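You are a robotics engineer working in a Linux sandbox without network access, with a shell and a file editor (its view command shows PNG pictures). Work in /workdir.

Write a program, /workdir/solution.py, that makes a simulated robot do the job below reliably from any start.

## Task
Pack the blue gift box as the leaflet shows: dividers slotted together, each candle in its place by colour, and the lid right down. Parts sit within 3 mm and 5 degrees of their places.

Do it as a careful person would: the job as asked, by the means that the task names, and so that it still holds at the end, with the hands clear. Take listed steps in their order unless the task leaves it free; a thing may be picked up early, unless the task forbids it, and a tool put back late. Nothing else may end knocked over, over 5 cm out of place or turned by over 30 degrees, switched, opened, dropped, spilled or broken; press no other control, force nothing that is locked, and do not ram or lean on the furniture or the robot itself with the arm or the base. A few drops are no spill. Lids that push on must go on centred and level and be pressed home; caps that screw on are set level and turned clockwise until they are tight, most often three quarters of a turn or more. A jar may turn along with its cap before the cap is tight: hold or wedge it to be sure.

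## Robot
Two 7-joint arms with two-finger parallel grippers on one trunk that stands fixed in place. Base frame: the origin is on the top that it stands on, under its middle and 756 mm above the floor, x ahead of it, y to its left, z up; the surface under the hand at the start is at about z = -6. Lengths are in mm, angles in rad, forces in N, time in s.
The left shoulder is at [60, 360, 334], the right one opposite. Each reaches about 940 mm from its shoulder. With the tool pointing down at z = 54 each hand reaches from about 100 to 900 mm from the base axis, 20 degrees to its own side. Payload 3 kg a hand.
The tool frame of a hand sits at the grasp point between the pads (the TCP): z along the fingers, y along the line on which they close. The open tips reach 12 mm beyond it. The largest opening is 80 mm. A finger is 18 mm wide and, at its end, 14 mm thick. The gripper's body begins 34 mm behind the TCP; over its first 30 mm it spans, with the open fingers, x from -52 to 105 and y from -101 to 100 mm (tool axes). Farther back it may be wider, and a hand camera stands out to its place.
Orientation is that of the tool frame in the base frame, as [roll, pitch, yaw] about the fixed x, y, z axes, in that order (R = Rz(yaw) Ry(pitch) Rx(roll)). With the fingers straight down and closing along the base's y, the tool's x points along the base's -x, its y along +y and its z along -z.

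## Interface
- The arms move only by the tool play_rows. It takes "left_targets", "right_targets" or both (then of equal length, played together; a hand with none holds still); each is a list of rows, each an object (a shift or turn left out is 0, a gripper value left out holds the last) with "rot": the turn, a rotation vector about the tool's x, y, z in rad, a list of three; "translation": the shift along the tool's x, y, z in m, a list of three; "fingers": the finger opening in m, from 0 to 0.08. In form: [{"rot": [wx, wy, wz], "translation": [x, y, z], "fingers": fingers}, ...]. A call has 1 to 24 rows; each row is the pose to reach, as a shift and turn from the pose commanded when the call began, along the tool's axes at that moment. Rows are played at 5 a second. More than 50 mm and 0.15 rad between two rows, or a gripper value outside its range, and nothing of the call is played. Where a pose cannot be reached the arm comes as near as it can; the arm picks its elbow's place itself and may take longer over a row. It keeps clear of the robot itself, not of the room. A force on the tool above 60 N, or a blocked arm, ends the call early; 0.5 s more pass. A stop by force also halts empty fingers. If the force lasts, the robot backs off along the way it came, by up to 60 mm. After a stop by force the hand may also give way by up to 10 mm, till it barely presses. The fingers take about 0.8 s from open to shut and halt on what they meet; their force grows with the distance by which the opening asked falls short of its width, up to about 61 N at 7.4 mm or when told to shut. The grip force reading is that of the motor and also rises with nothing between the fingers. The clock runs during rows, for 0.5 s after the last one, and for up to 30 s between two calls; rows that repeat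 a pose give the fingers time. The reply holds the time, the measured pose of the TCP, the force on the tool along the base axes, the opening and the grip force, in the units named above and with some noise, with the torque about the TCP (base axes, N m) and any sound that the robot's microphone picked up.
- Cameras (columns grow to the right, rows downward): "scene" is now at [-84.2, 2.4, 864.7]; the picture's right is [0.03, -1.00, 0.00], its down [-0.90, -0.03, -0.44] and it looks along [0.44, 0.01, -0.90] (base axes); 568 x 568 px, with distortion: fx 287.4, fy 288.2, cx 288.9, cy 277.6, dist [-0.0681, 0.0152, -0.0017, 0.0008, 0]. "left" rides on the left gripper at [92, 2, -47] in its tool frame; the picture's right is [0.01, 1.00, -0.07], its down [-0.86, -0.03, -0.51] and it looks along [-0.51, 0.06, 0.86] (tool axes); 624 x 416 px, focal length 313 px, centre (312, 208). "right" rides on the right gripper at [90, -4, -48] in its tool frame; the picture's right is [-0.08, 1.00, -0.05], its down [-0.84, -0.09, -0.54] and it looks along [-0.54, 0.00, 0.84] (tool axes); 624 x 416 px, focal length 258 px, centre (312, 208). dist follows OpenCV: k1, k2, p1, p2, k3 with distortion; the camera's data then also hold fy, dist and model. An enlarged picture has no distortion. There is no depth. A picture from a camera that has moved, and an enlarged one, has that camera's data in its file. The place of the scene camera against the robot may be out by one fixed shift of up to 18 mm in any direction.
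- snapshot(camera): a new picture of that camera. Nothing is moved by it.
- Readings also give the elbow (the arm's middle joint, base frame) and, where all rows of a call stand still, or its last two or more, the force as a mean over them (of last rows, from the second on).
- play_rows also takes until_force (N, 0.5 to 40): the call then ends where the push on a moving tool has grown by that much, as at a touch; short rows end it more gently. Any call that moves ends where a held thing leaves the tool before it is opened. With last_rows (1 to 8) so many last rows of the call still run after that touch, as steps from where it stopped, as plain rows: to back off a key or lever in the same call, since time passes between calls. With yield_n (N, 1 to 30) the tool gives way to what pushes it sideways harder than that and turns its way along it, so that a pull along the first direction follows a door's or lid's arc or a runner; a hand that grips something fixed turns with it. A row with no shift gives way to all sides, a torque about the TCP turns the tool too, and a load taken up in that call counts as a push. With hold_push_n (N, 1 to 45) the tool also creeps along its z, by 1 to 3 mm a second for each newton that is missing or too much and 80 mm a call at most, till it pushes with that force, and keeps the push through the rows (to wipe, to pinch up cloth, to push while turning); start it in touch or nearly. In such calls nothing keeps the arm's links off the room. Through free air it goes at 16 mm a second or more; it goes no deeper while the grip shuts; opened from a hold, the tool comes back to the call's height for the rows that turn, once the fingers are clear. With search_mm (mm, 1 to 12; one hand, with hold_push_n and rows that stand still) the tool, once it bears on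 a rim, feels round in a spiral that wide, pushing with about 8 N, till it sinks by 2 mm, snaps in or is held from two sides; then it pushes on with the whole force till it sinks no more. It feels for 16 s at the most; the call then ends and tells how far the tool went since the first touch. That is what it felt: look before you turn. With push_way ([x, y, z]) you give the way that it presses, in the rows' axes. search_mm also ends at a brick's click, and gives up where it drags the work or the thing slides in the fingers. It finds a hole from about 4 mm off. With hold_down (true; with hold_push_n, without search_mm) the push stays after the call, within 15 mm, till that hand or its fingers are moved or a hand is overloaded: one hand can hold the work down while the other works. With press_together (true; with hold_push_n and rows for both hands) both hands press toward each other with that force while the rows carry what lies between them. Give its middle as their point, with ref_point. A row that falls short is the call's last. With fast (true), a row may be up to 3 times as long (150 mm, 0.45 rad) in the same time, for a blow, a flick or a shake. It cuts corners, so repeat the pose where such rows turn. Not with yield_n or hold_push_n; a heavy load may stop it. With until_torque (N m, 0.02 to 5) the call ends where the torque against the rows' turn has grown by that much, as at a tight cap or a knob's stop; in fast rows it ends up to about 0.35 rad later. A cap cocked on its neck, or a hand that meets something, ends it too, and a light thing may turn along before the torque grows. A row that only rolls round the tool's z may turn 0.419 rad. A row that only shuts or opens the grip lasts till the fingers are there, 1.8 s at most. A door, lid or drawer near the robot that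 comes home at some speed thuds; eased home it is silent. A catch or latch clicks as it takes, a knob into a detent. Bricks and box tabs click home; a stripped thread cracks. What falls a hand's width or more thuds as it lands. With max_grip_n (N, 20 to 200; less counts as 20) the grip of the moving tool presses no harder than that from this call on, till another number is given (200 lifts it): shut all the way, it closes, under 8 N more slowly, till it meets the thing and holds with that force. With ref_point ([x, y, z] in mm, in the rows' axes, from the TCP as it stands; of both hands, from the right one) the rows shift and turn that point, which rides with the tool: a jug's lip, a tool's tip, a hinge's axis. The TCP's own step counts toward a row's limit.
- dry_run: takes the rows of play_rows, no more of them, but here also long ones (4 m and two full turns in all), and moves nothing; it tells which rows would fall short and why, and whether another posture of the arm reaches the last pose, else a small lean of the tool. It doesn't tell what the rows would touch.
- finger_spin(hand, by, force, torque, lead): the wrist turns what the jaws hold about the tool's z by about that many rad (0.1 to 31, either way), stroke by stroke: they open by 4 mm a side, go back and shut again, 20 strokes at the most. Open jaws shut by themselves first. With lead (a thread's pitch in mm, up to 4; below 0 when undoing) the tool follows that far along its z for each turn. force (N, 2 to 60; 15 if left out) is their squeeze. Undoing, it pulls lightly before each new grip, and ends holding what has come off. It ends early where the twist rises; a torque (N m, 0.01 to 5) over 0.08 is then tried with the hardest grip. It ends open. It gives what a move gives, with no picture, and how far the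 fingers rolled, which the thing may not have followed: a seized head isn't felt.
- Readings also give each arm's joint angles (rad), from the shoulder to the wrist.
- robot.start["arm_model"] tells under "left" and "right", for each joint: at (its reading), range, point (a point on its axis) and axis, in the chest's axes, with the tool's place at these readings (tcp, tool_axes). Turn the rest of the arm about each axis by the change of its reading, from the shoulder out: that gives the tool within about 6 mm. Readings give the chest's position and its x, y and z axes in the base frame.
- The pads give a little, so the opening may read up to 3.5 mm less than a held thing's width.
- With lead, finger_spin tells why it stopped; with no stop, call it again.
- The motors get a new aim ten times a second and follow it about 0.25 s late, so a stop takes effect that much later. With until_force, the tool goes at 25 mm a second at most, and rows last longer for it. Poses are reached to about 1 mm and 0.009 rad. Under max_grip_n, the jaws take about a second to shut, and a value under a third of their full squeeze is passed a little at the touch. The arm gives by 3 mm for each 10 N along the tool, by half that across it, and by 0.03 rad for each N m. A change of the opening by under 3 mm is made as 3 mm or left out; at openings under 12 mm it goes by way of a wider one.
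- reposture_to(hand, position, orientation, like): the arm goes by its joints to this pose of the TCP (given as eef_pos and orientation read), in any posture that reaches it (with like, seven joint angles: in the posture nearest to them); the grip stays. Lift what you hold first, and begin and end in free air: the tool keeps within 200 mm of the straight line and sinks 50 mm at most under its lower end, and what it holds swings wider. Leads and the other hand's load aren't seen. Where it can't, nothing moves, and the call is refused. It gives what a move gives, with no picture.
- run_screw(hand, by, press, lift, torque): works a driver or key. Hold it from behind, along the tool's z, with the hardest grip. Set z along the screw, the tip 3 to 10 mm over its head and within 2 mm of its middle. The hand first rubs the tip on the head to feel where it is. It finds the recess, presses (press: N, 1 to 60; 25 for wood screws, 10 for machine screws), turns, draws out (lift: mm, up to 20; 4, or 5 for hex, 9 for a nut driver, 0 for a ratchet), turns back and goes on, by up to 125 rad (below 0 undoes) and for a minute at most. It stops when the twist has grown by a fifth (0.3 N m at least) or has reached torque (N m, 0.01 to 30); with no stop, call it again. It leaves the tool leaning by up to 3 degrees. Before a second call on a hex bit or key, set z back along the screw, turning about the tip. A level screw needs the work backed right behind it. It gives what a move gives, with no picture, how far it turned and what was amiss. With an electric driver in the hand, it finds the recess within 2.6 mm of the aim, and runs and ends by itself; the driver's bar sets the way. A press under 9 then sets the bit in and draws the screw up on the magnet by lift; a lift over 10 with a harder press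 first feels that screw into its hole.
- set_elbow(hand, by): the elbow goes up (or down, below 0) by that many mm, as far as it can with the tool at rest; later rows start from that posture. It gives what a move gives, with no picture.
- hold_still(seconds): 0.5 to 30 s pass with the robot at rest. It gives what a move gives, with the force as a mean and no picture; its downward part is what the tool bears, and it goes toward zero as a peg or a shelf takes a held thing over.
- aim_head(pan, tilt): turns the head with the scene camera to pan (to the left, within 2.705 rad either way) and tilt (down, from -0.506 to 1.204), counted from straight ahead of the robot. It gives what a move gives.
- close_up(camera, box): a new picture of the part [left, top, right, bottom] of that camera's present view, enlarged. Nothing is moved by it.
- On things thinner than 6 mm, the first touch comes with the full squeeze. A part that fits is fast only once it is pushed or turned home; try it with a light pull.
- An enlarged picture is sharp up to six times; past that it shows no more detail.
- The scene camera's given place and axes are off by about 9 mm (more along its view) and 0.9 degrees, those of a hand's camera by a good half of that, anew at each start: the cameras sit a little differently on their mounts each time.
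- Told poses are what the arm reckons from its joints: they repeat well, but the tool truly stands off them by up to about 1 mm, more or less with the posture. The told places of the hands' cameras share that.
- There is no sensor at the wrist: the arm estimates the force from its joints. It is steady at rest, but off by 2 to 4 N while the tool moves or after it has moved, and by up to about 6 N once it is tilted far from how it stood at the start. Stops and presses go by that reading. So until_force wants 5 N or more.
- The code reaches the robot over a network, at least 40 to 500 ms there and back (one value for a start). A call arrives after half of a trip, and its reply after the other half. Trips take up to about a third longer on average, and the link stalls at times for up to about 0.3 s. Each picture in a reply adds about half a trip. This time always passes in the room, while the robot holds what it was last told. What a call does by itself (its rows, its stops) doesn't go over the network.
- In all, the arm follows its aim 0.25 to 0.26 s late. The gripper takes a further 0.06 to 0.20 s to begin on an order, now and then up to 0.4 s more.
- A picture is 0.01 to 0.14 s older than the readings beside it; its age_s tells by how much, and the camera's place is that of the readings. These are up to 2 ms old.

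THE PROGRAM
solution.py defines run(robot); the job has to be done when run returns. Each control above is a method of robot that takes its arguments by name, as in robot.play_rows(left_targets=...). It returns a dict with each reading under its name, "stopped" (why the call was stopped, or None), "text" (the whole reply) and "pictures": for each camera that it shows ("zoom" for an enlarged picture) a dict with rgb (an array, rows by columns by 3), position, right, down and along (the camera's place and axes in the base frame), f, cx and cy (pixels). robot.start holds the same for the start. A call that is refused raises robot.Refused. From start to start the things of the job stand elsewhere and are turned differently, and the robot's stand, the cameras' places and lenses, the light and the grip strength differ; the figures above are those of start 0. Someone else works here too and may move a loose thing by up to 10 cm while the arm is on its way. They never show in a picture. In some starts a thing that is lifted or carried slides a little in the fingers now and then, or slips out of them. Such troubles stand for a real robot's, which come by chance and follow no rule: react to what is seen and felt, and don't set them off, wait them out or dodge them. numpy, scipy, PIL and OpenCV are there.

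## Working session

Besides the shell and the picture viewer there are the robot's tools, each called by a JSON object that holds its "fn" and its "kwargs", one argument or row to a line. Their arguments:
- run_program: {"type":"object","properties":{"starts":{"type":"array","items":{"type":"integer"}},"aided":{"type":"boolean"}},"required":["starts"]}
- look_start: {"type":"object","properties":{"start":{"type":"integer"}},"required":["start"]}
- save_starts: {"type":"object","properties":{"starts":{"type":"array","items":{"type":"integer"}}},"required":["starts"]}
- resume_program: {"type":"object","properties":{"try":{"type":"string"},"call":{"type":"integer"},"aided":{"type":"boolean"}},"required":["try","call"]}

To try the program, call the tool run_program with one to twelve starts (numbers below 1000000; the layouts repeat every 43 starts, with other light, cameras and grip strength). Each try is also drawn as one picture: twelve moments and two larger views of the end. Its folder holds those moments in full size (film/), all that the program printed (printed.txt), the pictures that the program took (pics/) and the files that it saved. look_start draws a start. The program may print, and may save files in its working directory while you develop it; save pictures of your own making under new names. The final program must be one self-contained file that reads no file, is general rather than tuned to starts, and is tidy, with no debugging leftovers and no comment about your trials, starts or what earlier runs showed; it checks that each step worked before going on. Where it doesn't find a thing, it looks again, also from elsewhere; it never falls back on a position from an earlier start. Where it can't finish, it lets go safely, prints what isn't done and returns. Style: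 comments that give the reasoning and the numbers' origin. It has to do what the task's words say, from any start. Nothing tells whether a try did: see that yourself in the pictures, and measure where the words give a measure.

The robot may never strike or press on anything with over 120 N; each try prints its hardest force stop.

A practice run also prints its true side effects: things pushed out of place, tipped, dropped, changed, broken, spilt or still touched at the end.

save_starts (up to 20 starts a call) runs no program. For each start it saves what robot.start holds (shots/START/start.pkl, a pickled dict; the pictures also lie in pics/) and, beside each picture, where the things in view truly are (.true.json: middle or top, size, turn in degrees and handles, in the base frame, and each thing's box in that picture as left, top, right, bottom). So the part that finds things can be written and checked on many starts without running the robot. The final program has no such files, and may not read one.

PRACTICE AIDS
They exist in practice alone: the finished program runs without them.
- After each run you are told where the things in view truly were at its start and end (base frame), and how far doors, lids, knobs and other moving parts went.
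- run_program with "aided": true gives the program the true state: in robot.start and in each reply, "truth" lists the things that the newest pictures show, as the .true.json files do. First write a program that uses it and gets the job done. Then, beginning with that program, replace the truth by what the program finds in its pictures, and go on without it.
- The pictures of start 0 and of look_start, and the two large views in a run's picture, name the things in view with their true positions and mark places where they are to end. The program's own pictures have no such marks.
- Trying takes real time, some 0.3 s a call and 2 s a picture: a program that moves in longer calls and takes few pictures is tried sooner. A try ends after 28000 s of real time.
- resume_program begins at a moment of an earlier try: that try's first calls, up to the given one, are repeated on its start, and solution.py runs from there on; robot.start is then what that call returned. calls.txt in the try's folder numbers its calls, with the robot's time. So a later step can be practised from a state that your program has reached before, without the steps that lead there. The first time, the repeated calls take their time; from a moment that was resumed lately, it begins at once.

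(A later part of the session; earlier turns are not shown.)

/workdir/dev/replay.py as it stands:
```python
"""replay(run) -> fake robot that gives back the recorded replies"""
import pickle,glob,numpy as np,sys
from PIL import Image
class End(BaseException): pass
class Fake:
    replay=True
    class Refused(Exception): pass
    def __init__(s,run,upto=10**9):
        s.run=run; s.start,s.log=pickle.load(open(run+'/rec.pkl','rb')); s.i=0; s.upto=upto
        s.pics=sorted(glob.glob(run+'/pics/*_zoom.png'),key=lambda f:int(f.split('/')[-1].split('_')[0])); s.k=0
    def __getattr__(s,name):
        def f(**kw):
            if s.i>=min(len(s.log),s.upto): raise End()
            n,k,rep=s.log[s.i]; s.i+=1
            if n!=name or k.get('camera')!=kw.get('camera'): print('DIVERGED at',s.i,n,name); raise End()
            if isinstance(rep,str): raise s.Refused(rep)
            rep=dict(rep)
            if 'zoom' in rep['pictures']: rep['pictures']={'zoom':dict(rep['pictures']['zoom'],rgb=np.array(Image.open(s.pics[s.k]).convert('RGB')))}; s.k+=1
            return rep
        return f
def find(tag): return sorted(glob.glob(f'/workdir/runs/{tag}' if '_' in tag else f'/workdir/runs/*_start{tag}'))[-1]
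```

```bash
cd /workdir; ls; ls dev; ls /tmp/col_*; cat dev/t32.py; wc -l dev/p*.py
```

```text
dev
lg.sh
m.png
m2.png
m206.png
m352.png
mk.sh
mont.py
pics
runs
shots
show_truth.py
solution.py
start0
truth_all.txt
cal.pkl
collect.py
dbg.py
ed.py
fault1.py
fault2.py
fault3.py
kin0.py
layouts.pkl
layouts.py
off.py
old
p1_geom.py
p2_arm.py
p3_sight.py
p4_parts.py
p5_bench.py
p6_job.py
probe1.py
probe2.py
rec.py
replay.py
t1.py
t10.py
t11.py
t12.py
t13.py
t14.py
t15.py
t16.py
t17.py
t18.py
t19.py
t2.py
t20.py
t21.py
t22.py
t23.py
t24.py
t25.py
t26.py
t3.py
t30.py
t31.py
t32.py
t4.py
t5.py
t6.py
t7.py
t8.py
t9.py
/tmp/col_034_start11.pkl
/tmp/col_034_start2.pkl
/tmp/col_034_start20.pkl
/tmp/col_034_start25.pkl
/tmp/col_034_start26.pkl
/tmp/col_034_start29.pkl
/tmp/col_034_start3.pkl
/tmp/col_034_start7.pkl
/tmp/col_037_start43.pkl
/tmp/col_037_start44.pkl
/tmp/col_037_start45.pkl
/tmp/col_039_start59.pkl
# replay runs and collect material colours for each camera
import sys,pickle,glob,os; sys.path.insert(0,'/workdir/dev')
from replay import *
runs=sorted(glob.glob('/workdir/runs/039_*')+glob.glob('/workdir/runs/037_*')+glob.glob('/workdir/runs/034_*'),key=lambda d:(d[-2:]!='59',d))
for d in runs[int(sys.argv[1])::2]:
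    G={'print':lambda *a:None}
    src=open(d+'/solution.py').read()
    exec(compile(src.split('# ======================= development')[0],'sol','exec'),G)
    if '# dev only' in src: G['_S']={}; exec(src.split('# dev only')[1].split('\n',1)[1],G)
    out=[]
    B=G['Bench']; oview=B.view
    def view(self,camera,picture,oview=oview):
        v=oview(self,camera,picture); v.camera=camera; return v
    B.view=view
    osup=G['support']
    def sup(views,thing,hiders=(),osup=osup,G=G):
        r=osup(views,thing,hiders); rr=r
        if r==0 and thing.shape.patches:
            t=G['copy'].copy(thing); t.holder=1; rr=osup(views,t,hiders)
        if rr and rr>.75 and (thing.trust or thing.shape.name=='leaflet'):
            for v in views:
                for c,s in thing.shape.patches.items():
                    s=G['carry'](thing.scaled,s); ok=v.shows(s,hiders)
                    if ok.any(): out.append((v.camera,thing.shape.name+':'+c,np.exp(v.colours(s)[ok])-25,r,bool(thing.holder)))
        return r
    G['support']=sup
    ocal=B.calibrate
    def cal(self,ocal=ocal,G=G):
        ocal(self); cam,v,_=self.sightings[-1]
        for name,s in (('floor',G['spheres'](range(-60,61,10),range(-40,41,10),[2.4],0)[:,:3]),('bench',G['loop'](92,68,0,1,1,G['ANY'])[:,:3])):
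            s=G['carry'](self.box.scaled,s); ok=v.shows(s,self.hiders())
            if ok.any(): out.append((cam,name,np.exp(v.colours(s)[ok])-25,1,False))
    B.calibrate=cal
    try: G['run'](Fake(d,440))
    except End: pass
    except Exception as e: print(d,repr(e)[:80])
    pickle.dump(out,open('/tmp/col_%s.pkl'%os.path.basename(d),'wb'))
   257 dev/p1_geom.py
   283 dev/p2_arm.py
   296 dev/p3_sight.py
   213 dev/p4_parts.py
   477 dev/p5_bench.py
   745 dev/p6_job.py
    23 dev/probe1.py
    28 dev/probe2.py
  2322 total
```

```bash
cd /workdir; cat dev/p3_sight.py
```

```text
# ------------------------------------------------------------------- sight
# Pictures are used as logarithms of their colours: a step across an edge is then the same
# under any exposure and colour cast. A tone says which way that step must go, seen from the
# edge's inner side.

LIGHT = np.array([1, 1, 1]) / 3
BLUE = np.array([-0.5, -0.5, 1])
PURPLE = np.array([0.5, -1, 0.5])
RED = np.array([1.0, -1, 0])
YELLOW = -BLUE
ANY = np.zeros(3)
FAINTEST = 0.045  # the weakest step that counts as an edge: about three times the grain

# The materials' RED and BLUE tones, and how far light and shade may shift each of the two.
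COLOURS = {"purple": (0.24, 0.22, 0.15, 0.18), "yellow": (0.16, -0.95, 0.18, 0.38),
           "cream": (0.05, -0.17, 0.13, 0.24), "blue": (-0.11, 0.26, 0.15, 0.17),
           "brown": (0.26, -0.50, 0.17, 0.32), "white": (0.02, 0.0, 0.13, 0.2)}


def likeness(log, colour):
    red, blue, red_range, blue_range = COLOURS[colour]
    return 1 / (1 + (((log @ RED - red) / red_range) ** 2 + ((log @ BLUE - blue) / blue_range) ** 2) ** 2)


def strength(rise, tone):
    """The size of a step in colour, counted the tone's way; with no tone, any way."""
    return np.where(tone.any(-1), (rise * tone).sum(-1),
                    0.7 * np.hypot(rise @ LIGHT, 1.5 * np.hypot(rise @ BLUE, rise @ RED)))


def cuts(solids, points, ways, begin=0.0):
    """Whether the lines from points along ways pass through a solid (pared by 0.15 mm, so that
    a thing does not hide its own edges)."""
    hit = np.zeros(len(points), bool)
    for planes in solids:
        height, rate = planes[:, :3] @ points.T + planes[:, 3:] + 0.15, planes[:, :3] @ ways.T + 1e-12
        at = -height / rate
        hit |= np.where(rate < 0, at, begin).max(0, initial=begin) < np.where(rate > 0, at, 1).min(0, initial=1)
    return hit


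def screened(balls, points, eye):
    """Whether spheres stand between points and an eye."""
    ways, centres = points - eye, balls[:, :3] - eye
    abreast = unit(ways) @ centres.T
    nearest = np.clip(abreast, 0, np.linalg.norm(ways, axis=1, keepdims=True))
    return ((centres ** 2).sum(1) + nearest * (nearest - 2 * abreast) < (balls[:, 3] + 1) ** 2).any(1)


def sample(image, pixels):
    return cv2.remap(image, np.clip(pixels, -1e4, 1e4).astype(np.float32), None, cv2.INTER_LINEAR,
                     borderMode=cv2.BORDER_REPLICATE)


class View:
    """A picture without distortion, its camera's pose, and the robot's spheres at that time."""

    def __init__(self, picture, correction, robot_spheres):
        self.told = told_pose(picture)
        self.frame = self.told @ correction
        gaps = np.linalg.norm(robot_spheres[:, :3] - self.eye, axis=1) - robot_spheres[:, 3]
        self.robot_spheres = robot_spheres[gaps > 10]  # all but the camera's own housing
        self.f, self.centre = picture["f"], np.array([picture["cx"], picture["cy"]]) - 0.5
        self.size = np.array(np.shape(picture["rgb"])[1::-1])
        # The offset keeps the grain of dark places from passing for edges.
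        self.log = np.log(cv2.GaussianBlur(np.asarray(picture["rgb"], np.float32), (0, 0), 0.7) + 25)

    @property
    def eye(self):
        return self.frame[:3, 3]

    def project(self, points):
        local = carry(inv(self.frame), points)
        return self.centre + self.f * local[..., :2] / np.maximum(local[..., 2:], 1)

    def grain(self, point):
        """The mm that a pixel spans at a point."""
        return np.linalg.norm(point - self.eye) / self.f

    def holds(self, pixels):
        return ((pixels > 3) & (pixels < self.size - 4)).all(-1)

    def shows(self, points, solids=()):
        return (self.holds(self.project(points)) & ~screened(self.robot_spheres, points, self.eye)
                & ~cuts(solids, points, self.eye - points))

    def colours(self, points):
        pixels = self.project(points)
        return sample(self.log, pixels.reshape(len(pixels), -1, 2)).reshape(np.shape(points))


def edge(a, b, inward, tone, outline=False, spacing=3.0):
    """Points on a straight edge, as rows: place, way along, way to the inner side, tone, and
    whether it counts only where it is the thing's outline."""
    a, b = np.array(a, float), np.array(b, float)
    count = max(1, int(np.linalg.norm(b - a) / spacing))
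    places = a + np.outer((np.arange(count) + 0.5) / count, b - a)
    return np.c_[places, np.tile(np.r_[unit(b - a), unit(inward), tone, outline], (count, 1))]


def mirrored(*edges):
    """Edges of one quarter, mirrored into all four."""
    rows = np.vstack(edges)
    return np.vstack([rows * np.r_[[x, y, 1] * 3, [1] * 4] for x in (1, -1) for y in (1, -1)])


def loop(x, y, z, inward, upward, tone, outline=False, spacing=3.0):
    """A level rectangle of edges with the half sides x and y."""
    return mirrored(edge([0, y, z], [x, y, z], [0, -inward, upward], tone, outline, spacing),
                    edge([x, 0, z], [x, y, z], [-inward, 0, upward], tone, outline, spacing))


def carry_edges(frame, rows):
    return np.c_[carry(frame, rows[:, :3]), rows[:, 3:6] @ frame[:3, :3].T, rows[:, 6:9] @ frame[:3, :3].T, rows[:, 9:]]


def facing_edges(thing, eye):
    """A thing's edges that it doesn't hide itself: their places in its own frame, and their rows
    in the base frame, with the inner side taken square to the line of sight."""
    local = thing.edges(eye)
    rows, own = carry_edges(thing.scaled, local), thing.solids
    points, ways = rows[:, :3], eye - rows[:, :3]
    across = np.cross(rows[:, 3:6], unit(ways))
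    keep = ~cuts(own, points, ways) & (np.linalg.norm(across, axis=1) > 0.2)
    rows[:, 6:9] = unit(across) * np.where((across * rows[:, 6:9]).sum(1, keepdims=True) < 0, -1, 1)
    keep &= ~((rows[:, 12] > 0) & cuts(own, points - 0.6 * rows[:, 6:9], ways, begin=-1.0))
    return local[keep, :3], rows[keep]


def trace(view, thing, hiders, reach):
    """Seeks a thing's visible edges within `reach` mm of where its pose puts them. Returns
    the edge points (thing's frame), the pixels found, their normals, and which were found."""
    local, rows = facing_edges(thing, view.eye)
    keep = view.shows(rows[:, :3], hiders)
    if keep.sum() < 3:
        return np.zeros((0, 3)), np.zeros((0, 2)), np.zeros((0, 2)), np.zeros(0, bool)
    points, along, across, tone = np.split(rows[keep, :12], 4, axis=1)
    pixels = view.project(points)
    tangent = unit(view.project(points + along) - pixels)
    normal = tangent[:, ::-1] * [1, -1]
    per_mm = ((view.project(points + across) - pixels) * normal).sum(1, keepdims=True)
    normal, per_mm = normal * np.sign(per_mm), abs(per_mm)
    ticks = np.arange(-20, 21)
    stride = np.maximum(0.6, reach * per_mm / 16)
    line = pixels[:, None] + (stride * ticks)[..., None] * normal[:, None]
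    profile = np.mean([sample(view.log, line + (k * per_mm * tangent)[:, None])
                       for k in (-1, -0.5, 0, 0.5, 1)], axis=0)
    step = strength(4 * ndimage.gaussian_filter1d(profile, 1.0, axis=1, order=1), tone[:, None])
    off = abs(stride * ticks / per_mm) / reach
    peak = (step >= np.roll(step, 1, 1)) & (step > np.roll(step, -1, 1)) & (off <= 1) & (step > FAINTEST)
    # Of several steps the nearer one wins, unless it is much the weaker.
    best = np.where(peak, np.sqrt(np.clip(step, 0, 0.4)) * (1 - 0.6 * off), -1).argmax(1).clip(1, 39)
    # A logarithm draws an edge toward its dark side, so its middle is taken on the plain values.
    plain = np.maximum(step, 0) * np.exp(profile @ LIGHT)
    weight = (plain * np.exp(-0.5 * ((ticks - ticks[best, None]) / 2.0) ** 2)) ** 2 + 1e-12
    found = (weight @ ticks / weight.sum(1))[:, None] * stride
    return local[keep], pixels + found * normal, normal / per_mm, peak.any(1)


def misses(view, thing, traced):
    """How far each edge point lies from the edge that was found for it, in mm."""
    points, pixels, normals, _ = traced
    return ((view.project(carry(thing.scaled, points)) - pixels) * normals).sum(1)


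def support(views, thing, hiders=()):
    """The share of a thing's visible edge points that have an edge under them; nought where
    a loose thing's colour is wrong, and None where less than a third of it is in sight."""
    hits, shades, seen = [], [], 0
    for view in views:
        near = max(0.7, 1.2 * view.grain(thing.middle))
        traced = trace(view, thing, hiders, 2 * near)
        if not len(traced[0]):
            continue
        normal = 1.3 * unit(traced[2])
        ways = np.stack([normal, normal[:, ::-1] * [1, -1]])
        across, along = strength(sample(view.log, traced[1] + ways) - sample(view.log, traced[1] - ways), ANY)
        runs_right = along < 0.4 * across + FAINTEST / 5
        hits += list(traced[3] & runs_right & (abs(misses(view, thing, traced)) < near))
        seen += len(traced[0]) / len(facing_edges(thing, view.eye)[0])
        for colour, spots in thing.shape.patches.items():
            spots = carry(thing.scaled, spots)
            shades += list(likeness(view.colours(spots), colour)[view.shows(spots, hiders)])
    if seen < 1 / 3:
        return None
    return 0.0 if shades and np.mean(shades) < 0.3 and not thing.holder else float(np.mean(hits))


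def solve(pairs, traces, setter, spread, x, reach):
    """One robust least-squares step from x toward laying things' edges on the traced ones."""
    def errors(values):
        setter(values)
        return np.concatenate([misses(*pair, traced)[traced[3]] for pair, traced in zip(pairs, traces)])

    miss, move = errors(x), np.zeros(len(x))
    slopes = np.array([errors(x + 1e-3 * nudge) - miss for nudge in np.diag(spread)]).T / 1e-3
    for tolerance in reach * np.geomspace(0.6, 0.15, 6):
        # Neighbouring points err alike, so each counts as a tenth of a measurement.
        weight = 0.1 / tolerance ** 2 / (1 + ((miss + slopes @ move) / tolerance) ** 2) ** 1.5
        move = -np.linalg.solve((slopes.T * weight) @ slopes + np.eye(len(x)), (slopes.T * weight) @ miss + x / spread)
    setter(x + move * spread)
    return x + move * spread


def adjust(pairs, setter, spread, reach, hiders=lambda thing: (), x=None):
    """Fits things to views. `setter(x)` moves things or cameras by the numbers x, which are
    expected within `spread` of zero. Edges are sought within `reach` mm, then ever nearer."""
    x = np.zeros(len(spread)) if x is None else x
    finest = max(1.0, 2 * min(view.grain(thing.middle) for view, thing in pairs))
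    reach = max(reach, finest)
    for reach in np.geomspace(reach, finest, 2 + int(2.5 * np.log(reach / finest))):
        setter(x)
        traces = [trace(view, thing, hiders(thing), reach) for view, thing in pairs]
        x = solve(pairs, traces, setter, np.array(spread, float), x, reach)
    return x


def fit(views, thing, hiders, reach, lean=1e-4, rise=12):
    """Fits one thing, which may lean by about `lean` rad and stand `rise` mm higher or lower.
    Returns its support."""
    begin, middle = thing.frame, thing.middle
    idle = begin[:3, 2] * isinstance(thing.shape, Candle)  # a turn about this axis doesn't show

    def setter(x):
        thing.frame = about(middle, shift(*x[:3]) @ turn(x[3:] - idle * (idle @ x[3:]))) @ begin

    adjust([(view, thing) for view in views], setter, [2 * reach, 2 * reach, rise, lean, lean, 0.3], reach, lambda _: hiders)
    return support(views, thing, hiders)


class Chart:
    """A view redrawn from above, at any level. A thing's level edges look the same there
    wherever it stands, so one stencil can be slid over the whole zone (lowest and highest x, y)."""

    def __init__(self, view, zone, cell, border):
        self.view, self.cell, self.pad = view, cell, int(border / cell) + 2
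        axes = [np.arange(low - self.pad * cell, high + self.pad * cell, cell) for low, high in np.transpose(zone)]
        self.grid = np.stack(np.meshgrid(*axes, 0, indexing="ij"), -1)[:, :, 0]
        self.middle = self.grid.mean((0, 1))
        self.soft = cv2.GaussianBlur(view.log, (0, 0), 0.4 * cell / view.grain(self.middle))

    @remembered
    def level(self, z):
        pixels = self.view.project(self.grid + Z * z)
        image = sample(self.soft, pixels)
        slopes = [cv2.Sobel(image, -1, *order) / 4 for order in ((0, 1), (1, 0))]
        return image, slopes, self.view.holds(pixels)

    @remembered
    def edge_map(self, z, tone, sector):
        _, (dx, dy), inside = self.level(z)
        c, s = float(np.cos(sector * np.pi / 8)), float(np.sin(sector * np.pi / 8))
        tones = np.float32([tone] if any(tone) else [0.7 * LIGHT, BLUE, RED])
        across, along = (cv2.transform(rise, tones) for rise in (c * dx + s * dy, c * dy - s * dx))
        if not any(tone):
            across, along = (np.sqrt(np.einsum("ijk,ijk->ij", rise, rise)) for rise in (across, along))
        return cv2.dilate(np.clip((across - 1.5 * abs(along)) / 0.1, 0, 1) * inside, np.ones((2, 2)))

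    @remembered
    def colour_map(self, z, colour):
        image, _, inside = self.level(z)
        return np.float32(likeness(image, colour) * inside)

    def window(self, image, offset):
        i, j = self.pad + np.round(offset[:2] / self.cell).astype(int)
        return image[i:len(image) + i - 2 * self.pad, j:image.shape[1] + j - 2 * self.pad]

    def guesses(self, shape, level, tip, turns):
        """(score, pose) of the places where a shape may be that is tipped over by an angle, has
        its foot at a level and is turned by any angle between the two `turns`."""
        rest, best, yaws = shift(0, 0, level) @ shape.tipped(tip), 0, 0
        turns = np.arange(*turns, min(0.27, 2 * self.cell / shape.radius))
        for yaw in turns[:1] if isinstance(shape, Candle) and not tip else turns:
            thing = Thing(shape, flat(*self.middle, yaw) @ rest)
            rows = facing_edges(thing, self.view.eye)[1]
            # Steep edges, and those at the foot of a small thing, change with its place in the zone.
            rows = rows[(abs(rows[:, 5]) < 0.6) & ((rows[:, 2] > thing.middle[2] - 12) | (shape is LEAFLET))]
            edges = []
            for row in rows[::1 + len(rows) // 60]:
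                sector = round(np.arctan2(row[7], row[6]) * 8 / np.pi) % (16 if row[9:12].any() else 8)
                edges.append(self.window(self.edge_map(5 * round(row[2] / 5), tuple(row[9:12]), sector), row[:3] - self.middle))
            shades = [self.window(self.colour_map(10 * round(spot[2] / 10), colour), spot - self.middle)
                      for colour, spots in shape.patches.items() for spot in carry(thing.scaled, spots)] or [1]
            score = sum(edges) / len(edges) * np.sqrt(sum(shades) / len(shades))
            best, yaws = np.maximum(best, score), np.where(score > best, yaw, yaws)
        smooth = cv2.GaussianBlur(best, (0, 0), 0.6)
        tops = np.argwhere((smooth == cv2.dilate(smooth, np.ones((9, 9)))) & (best > 0.2))
        places = self.window(self.grid, np.zeros(2))
        return [(best[i, j], flat(*places[i, j], yaws[i, j]) @ rest) for i, j in tops]

    def things(self, shape, level, tips, turns):
        """The guesses for several tips, the likeliest first."""
        guesses = [guess for tip in tips for guess in self.guesses(shape, level, tip, turns)]
        return [Thing(shape, frame) for _, frame in sorted(guesses, key=lambda guess: -guess[0])]
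```

```bash
cd /workdir; cat dev/p5_bench.py
```

```text
# --------------------------------------------------------------- the bench
# Limits on a thing's support. A thing that is there has 0.7 to 1; chance edges give up to 0.55.
SURE, LIKELY, GONE = 0.75, 0.58, 0.4
HALF_BENCH = np.array([400, 600])  # its top measures 800 by 1200 mm in the pictures


def lens_matrix(picture):
    return np.array([[picture["f"], 0, picture["cx"]], [0, picture.get("fy", picture["f"]), picture["cy"]], [0, 0, 1]])


def distortion(picture):
    return np.array(picture.get("dist", np.zeros(5)), float)


def around(point, half):
    return np.array([point[:2] - half, point[:2] + half])


def margin(points, by):
    return (np.asarray(points, float)[:, None] + by * np.r_[np.eye(3), -np.eye(3)]).reshape(-1, 3)


def overlap(one, other):
    """Whether two things would fill the same room: a point well inside one is within 3 mm of the
    other. The small parts may lie in the box and in the rack, and a divider may touch a candle."""
    pairs = (one, other), (other, one)
    if any(a.shape in (BOX, RACK) and b.shape.marks for a, b in pairs):
        return False
    least = 3 if (one.shape in DIVIDERS) == (other.shape in DIVIDERS) else -2
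    return any(clearance((a.corners + a.middle) / 2, 0, [b.hull]) < least for a, b in pairs)


def bare(colours):
    """Where a plan view has the bench's own hue, in light or shade."""
    return (np.hypot(colours @ RED, colours @ BLUE) < 0.06) & (abs(colours @ LIGHT) < 0.6)


def mark_strengths(view, part, hiders):
    """How plainly each of a part's marks that is in sight shows as a line under 3 mm wide."""
    for mark in part.shape.marks:
        mark = carry(part.scaled, mark)
        if view.shows(mark, [part.hull, *hiders]).all() and not part.edge_on(view.eye):
            across = unit(np.cross(mark[-1] - mark[0], view.eye - mark[0]))
            profile = view.colours(mark[:, None] + np.outer(np.linspace(-4, 4, 33), across)).mean(0)
            left, middle, right = profile[:-16], profile[8:-8], profile[16:]
            yield (np.minimum(strength(middle - left, ANY), strength(middle - right, ANY))
                   - strength(left - right, ANY) / 2).max()


def find_top(views, part, hiders):
    """Turns a part's frame over if its marks are at the other end. Returns whether the views
    tell: a mark has a strength of 0.1 or more, a plain place hardly any. A candle's end that is
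    out of sight is judged by the other one."""
    other_way = Thing(part.shape, part.frame @ part.shape.upended())
    unseen = [0 if part.shape in DIVIDERS else FAINTEST]
    top, foot = (np.mean([found for view in views for found in mark_strengths(view, way, hiders)] or unseen)
                 for way in (part, other_way))
    told = abs(top - foot) > (2 * FAINTEST if part.shape in DIVIDERS else FAINTEST / 2)
    if part.shape is SHORT and abs(part.frame[2, 2]) > 0.9:
        # Astride the long divider its slot is filled. On its head it would sink only to its middle.
        if clearance(part.middle[None] + (4 if told else -10) * Z, 1, hiders) < 0:
            top, foot, told = part.upright, other_way.upright, True
    if foot > top:
        part.frame = other_way.frame
    return told


class Bench:
    """What is known of the bench and the things on it, and the looking that keeps it true."""

    def __init__(self, rig):
        self.rig = rig
        self.height = -6.0  # as the robot's description has it, until the box's foot is measured
        self.corrections = {camera: np.eye(4) for camera in rig.lenses}
        self.things = [Thing(shape) for shape in (BOX, RACK, LID, LEAFLET, LONG, SHORT, *CANDLES.values())
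                       for _ in range(shape.count)]
        self.box, self.rack, self.lid, self.leaflet = self.things[:4]
        self.grooves = {}  # each divider's pose in the rack's frame
        self.cloth, self.board = [], []
        self.mistakes = []  # finds that a closer look didn't bear out
        self.hints = []     # finds that were too weak to go by
        self.sightings = []  # of the box: camera, view and the edges traced in it
        first = rig.lenses["scene"]
        straight = cv2.undistort(np.asarray(first["rgb"]), lens_matrix(first), distortion(first), None,
                                 lens_matrix(dict(first, fy=first["f"])))
        self.first_view = self.view("scene", dict(first, rgb=straight))
        self.find_outline()

    def view(self, camera, picture):
        arms = self.rig.arms.values()
        return View(picture, self.corrections[camera], np.vstack([POLE[:3], *(np.r_[arm.body(), arm.column] for arm in arms)]))

    def look(self, camera, points=None):
        """A new picture, enlarged as far as the points and the lens (six times) allow."""
        lens = self.rig.lenses[camera]
        size = np.array(np.shape(lens["rgb"])[1::-1], float)
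        low, high = 0 * size, size
        if points is not None:
            arm = self.rig.arms.get(camera)
            frame = arm.tool @ arm.mount if arm else told_pose(lens) @ self.corrections[camera]
            local = np.maximum(carry(inv(frame), points), [-np.inf, -np.inf, 1])
            pixels = cv2.projectPoints(local, np.zeros(3), np.zeros(3), lens_matrix(lens), distortion(lens))[0][:, 0]
            low, high = np.clip(pixels.min(0), 0, size), np.clip(pixels.max(0), 0, size)
        half = size / 2 * max(*(high - low) / size, 1 / 6)
        middle = np.clip((low + high) / 2, half, size - half)
        reply = self.rig.call("close_up", camera=camera, box=np.r_[middle - half, middle + half].tolist())
        return self.view(camera, reply["pictures"]["zoom"])

    def plan_view(self, view):
        """A scene picture from above: places, and colours against the bench's own, which is
        taken between the arms' feet, where little stands."""
        grid = np.stack(np.meshgrid(np.arange(-140, 1000, 4), np.arange(-900, 900, 4), self.height, indexing="ij"), -1)[:, :, 0]
        colours = cv2.GaussianBlur(view.colours(grid), (0, 0), 1)
        colours -= np.median(colours[(abs(grid[..., :2] - [150, 0]) < [70, 200]).all(-1)], axis=0)
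        colours[~view.holds(view.project(grid))] = -3  # black
        return grid, colours

    def find_outline(self):
        """Fences the arms in round the bench. A wall stands at its far edge, with a ledge beyond
        its right end. Tall shelves touch its left end, from 90 mm ahead of its near edge backward."""
        grid, colours = self.plan_view(self.first_view)
        pieces = ndimage.label(ndimage.binary_opening(bare(colours), iterations=3))[0]
        ahead = pieces[(abs(grid[..., :2] - [300, 0]) < [300, 480]).all(-1)]
        middle, sides, degrees = cv2.minAreaRect(np.float32(grid[np.isin(pieces, ahead[ahead > 0])][:, :2]))
        self.outline, halves = cv2.boxPoints((middle, sides, degrees)), np.sort(sides) / 2
        depth, width = np.minimum(halves, HALF_BENCH)
        walls = np.array([[-1, 0, 0, depth - 20], [1, 0, 0, depth + 300], [0, -1, 0, width + 250], [0, 1, 0, width + 250]])
        shelves = block([-1e3, width - 35, -1e3], [125 - depth, 2e3, 2e3])
        ledge = block([depth - 230, -2e3, 350], [2e3, -width - 20, 2e3])
        self.fence = moved(flat(*middle, 0, np.radians((degrees + 45) % 90 - 45)), [*walls[:, None], shelves, ledge])
        if abs(halves / HALF_BENCH - 1).max() > 0.08:  # badly seen, so the shelves may be right beside the shoulder
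            self.fence.append(block([-1e3, 480, -1e3], [130, 2e3, 2e3]))

    def find_cloth(self):
        """The yellowest patch over 70 mm wide is the heap of cloth, unless it is the wood round
        the rack or the lid. It is kept clear of as a mound 150 mm high."""
        grid, colours = self.plan_view(self.first_view)
        warm = ndimage.binary_closing(colours @ YELLOW > 0.3, iterations=2) & (grid[..., 0] > 100)
        pieces, count = ndimage.label(ndimage.binary_opening(warm, cv2.getStructuringElement(cv2.MORPH_ELLIPSE, (17, 17))))
        self.cloth = []
        if not count:
            return
        places = grid[pieces == 1 + np.argmax(ndimage.mean(colours @ (YELLOW - RED / 2), pieces, range(1, count + 1)))]
        if all(np.linalg.norm(places.mean(0) - thing.middle) > 200 for thing in (self.rack, self.lid) if thing.trust):
            mound = drum(0, self.height, self.height + 150)
            mound[:16, 2] = 0.4
            mound[:16, 3] = -(places @ mound[:16, :3].T).max(0) - 20
            self.cloth = [mound / np.linalg.norm(mound[:, :3], axis=1, keepdims=True)]

    def find_board(self):
        """Finds the outline of the board under the lid, starting from the middle of the wood round it."""
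        view = self.look("scene", margin([self.lid.middle], 260))
        grid, colours = self.plan_view(view)
        wood = np.float32(colours @ RED > 0.2) * (np.linalg.norm(grid - self.lid.middle, axis=-1) < 260)
        share = cv2.blur(wood, (68, 68))
        middle, best = grid[share > 0.95 * share.max()].mean(0), LIKELY
        for yaw in (-0.2, 0, 0.2):
            board = Thing(LID_BOARD, flat(*middle))

            def setter(x):
                board.frame = flat(*middle) @ flat(x[0], x[1], 0, yaw + x[2]) @ np.diag([1 + x[3], 1 + x[4], 1, 1])

            adjust([(view, board)], setter, [40, 40, 0.2, 0.1, 0.1], 35, lambda _: self.hiders())
            trust = support([view], board, self.hiders()) or 0
            if trust > best:
                best, self.board = trust, [block([-139, -136, 0], [139, 136, BOARD + 1]) @ np.linalg.inv(board.frame)]

    def clearings(self, part):
        """The roomiest places of bare bench, where a part can be put down."""
        zone = np.array([[60, -480], [600, 480]])
        view = self.look("scene", list(itertools.product(*zone.T, [self.height])))
        grid, colours = self.plan_view(view)
        free = ndimage.binary_closing(bare(colours)) & ((grid[..., :2] > zone[0]) & (grid[..., :2] < zone[1])).all(-1)
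        free &= clearance(grid[:, :, None] + 8 * Z, 0, self.solids()[1:]) > 0
        room, places = 4 * ndimage.distance_transform_edt(free), []
        while room.max() > part.shape.radius and len(places) < 4:
            places.append(grid[np.unravel_index(room.argmax(), room.shape)])
            room[np.linalg.norm(grid - places[-1], axis=-1) < 100] = 0
        return places

    def known(self, *but):
        return [thing for thing in self.things if thing.trust and thing not in but]

    def hiders(self, *but):
        return [solid for thing in self.known(*but) for solid in thing.solids]

    def solids(self, *but):
        """What the arms keep clear of. Until they are found, the boards may be anywhere, and
        the leaflet anywhere along the wall."""
        standing = [thing for thing in self.known(*but) if not isinstance(thing.holder, Arm)]
        ground = self.height + (1 if self.board and self.rack.trust else BOARD)
        out = [np.array([[0, 0, 1, -ground]]), *self.board, *self.fence, *self.cloth]
        if not self.leaflet.trust:
            out.append(np.r_[self.fence[0] - [0, 0, 0, 240], [[0, 0, 1, -LEAFLET.high[2]]]])
        return out + [solid for thing in standing for solid in thing.solids]

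    def move(self, thing, frame):
        """Notes a thing's new pose; what it holds has gone along."""
        for held in self.things:
            if held.holder is thing:
                held.frame = frame @ inv(thing.frame) @ held.frame
        thing.frame = frame

    def lose(self, thing):
        self.mistakes.append(Thing(thing.shape, thing.frame))
        thing.trust = 0.0

    def ground(self, thing):
        """The height of what a thing rests on: the bench, a board or the rack."""
        if thing.shape.marks and thing.is_over(self.rack):
            return self.rack.corners[:, 2].max()
        boards = self.board + self.rack.solids[1:] * bool(self.rack.trust)
        spot = np.array([[*thing.middle[:2], self.height + BOARD / 2]])
        return self.height + BOARD * (thing.shape is RACK or clearance(spot, 0, boards) < 0)

    def fit_resting(self, view, thing, hiders, reach):
        """One view tells a thing's distance only to some percent. Within that, the thing is taken
        to rest on the ground, which makes its place much more exact. Returns its support."""
        if thing.lodged:
            return fit([view], thing, hiders, reach, rise=0.1) or 0
        trust = fit([view], thing, hiders, reach) or 0
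        way = thing.middle - view.eye
        slide = (self.ground(thing) - thing.foot) / way[2]
        if trust < GONE or abs(slide) > 0.05:
            return trust
        thing.frame = shift(*way * slide) @ thing.frame
        return max(trust, fit([view], thing, hiders, 3, rise=0.1) or 0)

    def refit(self, view, thing, reach):
        """Measures a thing near where it was, and returns whether it is still there."""
        trial = copy.copy(thing)
        trust = self.fit_resting(view, trial, self.hiders(thing), reach)
        if trust >= LIKELY:
            self.move(thing, trial.frame)
            thing.trust = max(thing.trust, trust)
        return trust >= LIKELY

    def locate(self, views, part):
        """Finds a part near its last place from views from several sides, however it lies or
        leans. It is lost if it isn't there."""
        shape, hiders, best = part.shape, self.hiders(part), Thing(part.shape)

        def is_free(thing):
            return not any(overlap(thing, other) for other in self.known(part, self.box, self.leaflet) if shape is not LID)

        def is_real(thing):
            """It can't reach into other things. Only its slots tell a divider from edges of wood,
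            and only its place from the box's walls."""
            if shape in DIVIDERS and (clearance(thing.middle[None], 3, self.box.solids[1:]) < 0 or not find_top(views, thing, hiders)):
                return False
            return is_free(thing) and clearance(carry(thing.scaled, shape.rows[:, :3]), 0, hiders) > -3

        def guesses():
            yield views[0], Thing(shape, part.frame)
            for level, view in itertools.product((self.ground(part) + BOARD / 2, self.height + RIM), views):
                chart = Chart(view, around(part.middle, 60), 2.5, 1.1 * shape.radius)
                things = chart.things(shape, level, np.linspace(0, np.pi / 2, 5), (0, 2 * np.pi))
                yield from zip([view] * 3, filter(is_free, things))

        for view, thing in guesses():
            fit([view], thing, hiders, 6, 0.1)
            thing.trust = fit(views, thing, hiders, 8, 0.2) or 0
            if thing.trust > best.trust and is_real(thing):
                best = thing
            if best.trust >= SURE:
                break
        if best.trust < LIKELY:
            return self.lose(part)
        part.frame, part.trust, part.lodged = best.frame, best.trust, True
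        if shape in DIVIDERS and abs(part.frame[2, 1]) > 0.98:
            # So narrow a card's tilt shows only to some degrees. Most likely it lies quite flat.
            level = Thing(shape, about(part.middle, turn(np.cross(part.frame[:3, 1], Z) / part.frame[2, 1])) @ part.frame)
            level.frame = raised(level.frame, self.ground(level) - level.foot)
            if (fit(views, level, hiders, 3, rise=0.3) or 0) > part.trust - 0.1:
                part.frame = level.frame

    def measure(self, views, part, guesses, pivot, spread):
        """Measures the box and a part together, so that what the cameras' poses err by drops out.
        Most often the part is right at the first guess. If not, it is sought round each guess in
        turn, moved about the pivot by some `spread`. Chance edges can fit a later guess in one
        view, so that counts only where it fits in all, and in two at least. Returns the part's support."""
        box, results = self.box, []
        box_frame = raised(box.frame, self.height - box.foot)
        cameras = [(view, view.frame) for view in views[1:]]
        for guess, share in [(guesses[0], 0.15)] + [(guess, 1) for guess in guesses]:
            def setter(x, guess=guess):
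                self.move(box, box_frame @ flat(*x[:4]))
                part.frame = pivot @ twist(x[4:10]) @ inv(pivot) @ guess
                for (view, frame), six in zip(cameras, x[10:].reshape(-1, 6)):
                    view.frame = about(box_frame[:3, 3], twist(six)) @ frame

            x = adjust(list(itertools.product(views, (box, part))), setter,
                       [5, 5, 1, 0.05, *np.multiply(spread, share)] + ([1.5] * 3 + [0.004] * 3) * len(cameras), 5, self.hiders)
            trusts = [support([view], part, self.hiders(part)) for view in views]
            trusts = [trust for trust in trusts if trust is not None] or [0]
            if guess is not guesses[0] and (len(trusts) < 2 or min(trusts) < LIKELY):
                continue
            # A pose has to be plainly the better one if it means that the part has moved.
            results.append((np.sum(np.subtract(trusts, LIKELY)) / len(views) - 0.09 * share, np.mean(trusts), setter, x))
            if share == 1 and min(trusts) > (LIKELY + SURE) / 2:
                break
        _, trust, restore, x = max(results, key=lambda result: result[0])
        restore(x)
        box_trust = support(views, box, self.hiders(box))
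        if box_trust is not None and box_trust < (GONE + LIKELY) / 2:
            box.trust = 0.0
            raise Trouble("the box isn't where it was")
        return trust

    def check(self, view):
        """Counts the loose things as lost that a view shows to be gone."""
        for thing in self.known(self.leaflet):
            if thing.holder is None and view.grain(thing.middle) < 2:
                hiders = self.hiders(thing)
                trust = support([view], thing, hiders)
                if trust is not None and trust < GONE and (fit([view], Thing(thing.shape, thing.frame), hiders, 8) or 0) < GONE:
                    thing.trust = 0.0

    def candidates(self, chart, shape):
        """The likeliest guesses for a shape, each fitted, with its support as its trust."""
        view, reach = chart.view, 3.2 * chart.cell
        settled = [thing for thing in self.known() if thing.trust >= SURE and getattr(thing.holder, "shape", None) is not shape]
        hiders = [solid for thing in settled for solid in thing.solids]

        def grounded(thing):
            way = thing.middle - view.eye
            return Thing(shape, shift(*way * (self.ground(thing) - thing.foot) / way[2]) @ thing.frame)

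        def possible(thing):
            if shape in DIVIDERS and thing.is_over(self.rack):
                return False  # in a single view its grooves pass for dividers
            return (cv2.pointPolygonTest(self.outline, thing.middle[:2], False) > 0
                    and view.shows(thing.middle[None] + Z, hiders)[0] and not any(overlap(thing, other) for other in settled))

        def deceptive(thing):
            """Many edges pass for a divider, and the box's cream liner for a candle."""
            return shape in DIVIDERS or isinstance(shape, Candle) and thing.is_over(self.box, 15)

        for tip in shape.tips:
            things = map(grounded, chart.things(shape, self.height + shape.level, [tip], shape.turns))
            for thing in itertools.islice(filter(possible, things), 2 + shape.count):
                contents = []
                if shape in (BOX, RACK):
                    # They look the same both ways round, and keep the nearer way with what they hold.
                    old = self.box if shape is BOX else self.rack
                    thing.frame = thing.frame @ turn(Z * np.pi * (old.frame[:3, 0] @ thing.frame[:3, 0] < 0))
                    contents = moved(thing.frame @ inv(old.frame), [held.hull for held in self.things if held.holder is old])
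                if shape is LEAFLET:
                    thing.trust = fit([view], thing, hiders, reach, 0.03) or 0
                else:
                    thing.trust = self.fit_resting(view, thing, hiders + contents, reach)
                doubted = any(wrong.shape is shape and overlap(wrong, thing) for wrong in self.mistakes)
                if thing.trust >= (SURE if doubted else LIKELY) and not deceptive(thing):
                    yield thing
                elif thing.trust > GONE / 2:
                    self.hints.append(thing)

    def seek(self, view, zone, shapes):
        """Looks in a zone for those things of the shapes that are lost or doubtful."""
        def open_things(shape):
            return [thing for thing in self.things if thing.shape is shape and thing.holder is None and thing.trust < SURE]

        shapes = [shape for shape in shapes if open_things(shape)]
        if not shapes:
            return
        radius = max(shape.radius for shape in shapes)
        chart = Chart(view, zone, max(2.5, radius / 42), 1.1 * radius)
        found = [thing for shape in shapes for thing in self.candidates(chart, shape)]
        for new in sorted(found, key=lambda thing: -thing.trust):
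            own = open_things(new.shape)
            rivals = [thing for thing in self.known() if thing.holder not in own and overlap(thing, new)]
            old = min(own, key=lambda thing: (thing not in rivals, thing.trust), default=None)
            if old and all(thing.trust < new.trust and thing.holder is None for thing in (old, *rivals)):
                for thing in rivals:
                    thing.trust = 0.0
                self.move(old, new.frame)
                old.trust, old.lodged = new.trust, False

    def review(self, view, zone):
        self.check(view)
        self.seek(view, zone, [BOX, LID, RACK])
        self.seek(view, zone, [*CANDLES.values()] + [*DIVIDERS] * bool(self.grooves))

    def half(self, side):
        """The zone of the bench ahead of the robot and to one side."""
        low, high = self.outline.min(0), self.outline.max(0)
        return np.array([[70, -90 if side > 0 else low[1]], [high[0] - 60, high[1] if side > 0 else 90]])

    def survey(self, side):
        (x0, y0), (x1, y1) = zone = self.half(side)
        self.review(self.look("scene", list(itertools.product([x0, x1], [y0, y1], [self.height]))), zone)

    def fill_rack(self, views):
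        """Finds which divider stands in which of the rack's grooves. The long one is known by its
        length and by its slots, which show unless it stands on its head."""
        rack, dividers = self.rack, [thing for thing in self.things if thing.shape in DIVIDERS]
        long = dividers[0]

        def arrange(order):
            """Stands them in the grooves. Returns how well that fits in all, their supports, and the slots' strengths."""
            for thing, groove in zip(dividers, np.roll(GROOVES, order, axis=0)):
                thing.frame, thing.trust = rack.frame @ shift(*groove * rack.scale), SURE
            fitted = [copy.copy(thing) for thing in dividers]
            trusts = [fit(views, seen, self.hiders(thing), 4, 0.03, 1) for thing, seen in zip(dividers, fitted)]
            slots = [found for view in views for found in mark_strengths(view, fitted[0], self.hiders(long))]
            return sum(filter(None, trusts)) + 2 * np.mean(slots or 0), trusts, slots

        _, trusts, slots = arrange(max(range(3), key=lambda order: arrange(order)[0]))
        if max(slots, default=1) < FAINTEST:
            long.frame = long.frame @ LONG.upended()
        for thing, trust in zip(dividers, trusts):
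            self.grooves[thing] = inv(rack.frame) @ thing.frame
            thing.holder, thing.trust = (rack, SURE) if trust is None or trust >= GONE else (None, 0.0)

    def read_leaflet(self, camera):
        """The candles' colours in the leaflet's step 4: back row, then front row, each from the
        left. None unless each is plain to see and each colour comes twice."""
        wax = np.array([[132, 216], [156, 211], [179, 205], [123, 200], [146, 195], [169, 190]])  # mm on the sheet
        spots = wax[:, None] + list(itertools.product(range(-6, 7, 2), range(-3, 4, 2)))
        spots = carry(SHEET, np.pad(spots, ((0, 0), (0, 0), (0, 1))))
        view = self.look(camera, margin(self.leaflet.corners, 20))
        sheet = Thing(LEAFLET, self.leaflet.frame)
        if (fit([view], sheet, self.hiders(self.leaflet), 20, 0.03) or 0) < LIKELY:
            return None
        spots = carry(sheet.frame, spots)
        if not view.shows(spots[:, 0]).all():
            return None
        colours = np.median(view.colours(spots), axis=1)
        likes = np.array([likeness(colours, colour) for colour in CANDLES])
        order = [list(CANDLES)[i] for i in likes.argmax(0)]
        return order if likes.max(0).min() > 0.15 and sorted(order) == sorted([*CANDLES] * 2) else None

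    def sight_box(self, camera):
        """Adds a view of the box to those that calibrate the cameras. Returns whether it showed there."""
        view, hiders, yaw = self.look(camera, margin(self.box.corners, 30)), self.hiders(self.box), yaw_of(self.box.frame)
        chart = Chart(view, around(self.box.middle, 50), 2.5, 1.1 * BOX.radius)
        boxes = [Thing(BOX, self.box.frame), *chart.things(BOX, self.height, [0], (yaw - 0.12, yaw + 0.13))[:3]]
        for box in boxes * 2:  # a fit that has caught on a neighbouring edge mostly comes free in a second go
            box.trust = fit([view], box, hiders, 8, 0.02) or 0
        box = max(boxes, key=lambda box: box.trust)
        if box.trust >= LIKELY:
            self.sightings.append((camera, view, trace(view, box, hiders, 2)))
            self.calibrate()
        return box.trust >= LIKELY

    def calibrate(self):
        """Finds how the cameras truly sit, the set's scale and the bench's height, such that all
        sightings show one and the same box."""
        names, views, traces = zip(*self.sightings)
        cameras, box, scale = list(dict.fromkeys(names)), Thing(BOX), Thing.set_scale
        pairs, corrections = [(view, box) for view in views], {}

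        def setter(x):
            box.frame, Thing.set_scale = self.box.frame @ flat(*x[:4]), 1 + x[4]
            moves = [twist(six) for six in x[5:].reshape(-1, 6)]
            corrections.update(zip(cameras, moves))
            for camera, view, own in zip(names, views, moves[len(cameras):]):
                view.frame = view.told @ corrections[camera] @ own

        # The spreads of each camera, and of the arm in each view, are those of the robot's description.
        errors = [(14, 0.016) if camera == "scene" else (6, 0.009) for camera in cameras] + [(0.5, 0.0012)] * len(views)
        spread = np.r_[20, 20, 20, 0.05, 0.03, np.repeat(errors, 3)]
        x = np.zeros(len(spread))
        for reach in (30, 10, 4, 2):
            x = solve(pairs, traces, setter, spread, x, reach)
        adjust(pairs, setter, spread, 2, lambda _: self.hiders(self.box), x)
        if min(support([view], box, self.hiders(self.box)) or 0 for view in views) < GONE or abs(x / spread).max() > 5:
            Thing.set_scale, self.sightings, self.box.trust = scale, [], 0.0
            raise Trouble("the views of the box don't agree")
        for arm in self.rig.arms.values():
            if arm.name in corrections:
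                arm.mount = arm.mount @ inv(self.corrections[arm.name]) @ corrections[arm.name]
        self.corrections.update(corrections)
        self.box.frame, self.height = box.frame, box.frame[2, 3]
        self.first_view.frame = self.first_view.told @ self.corrections["scene"]
```

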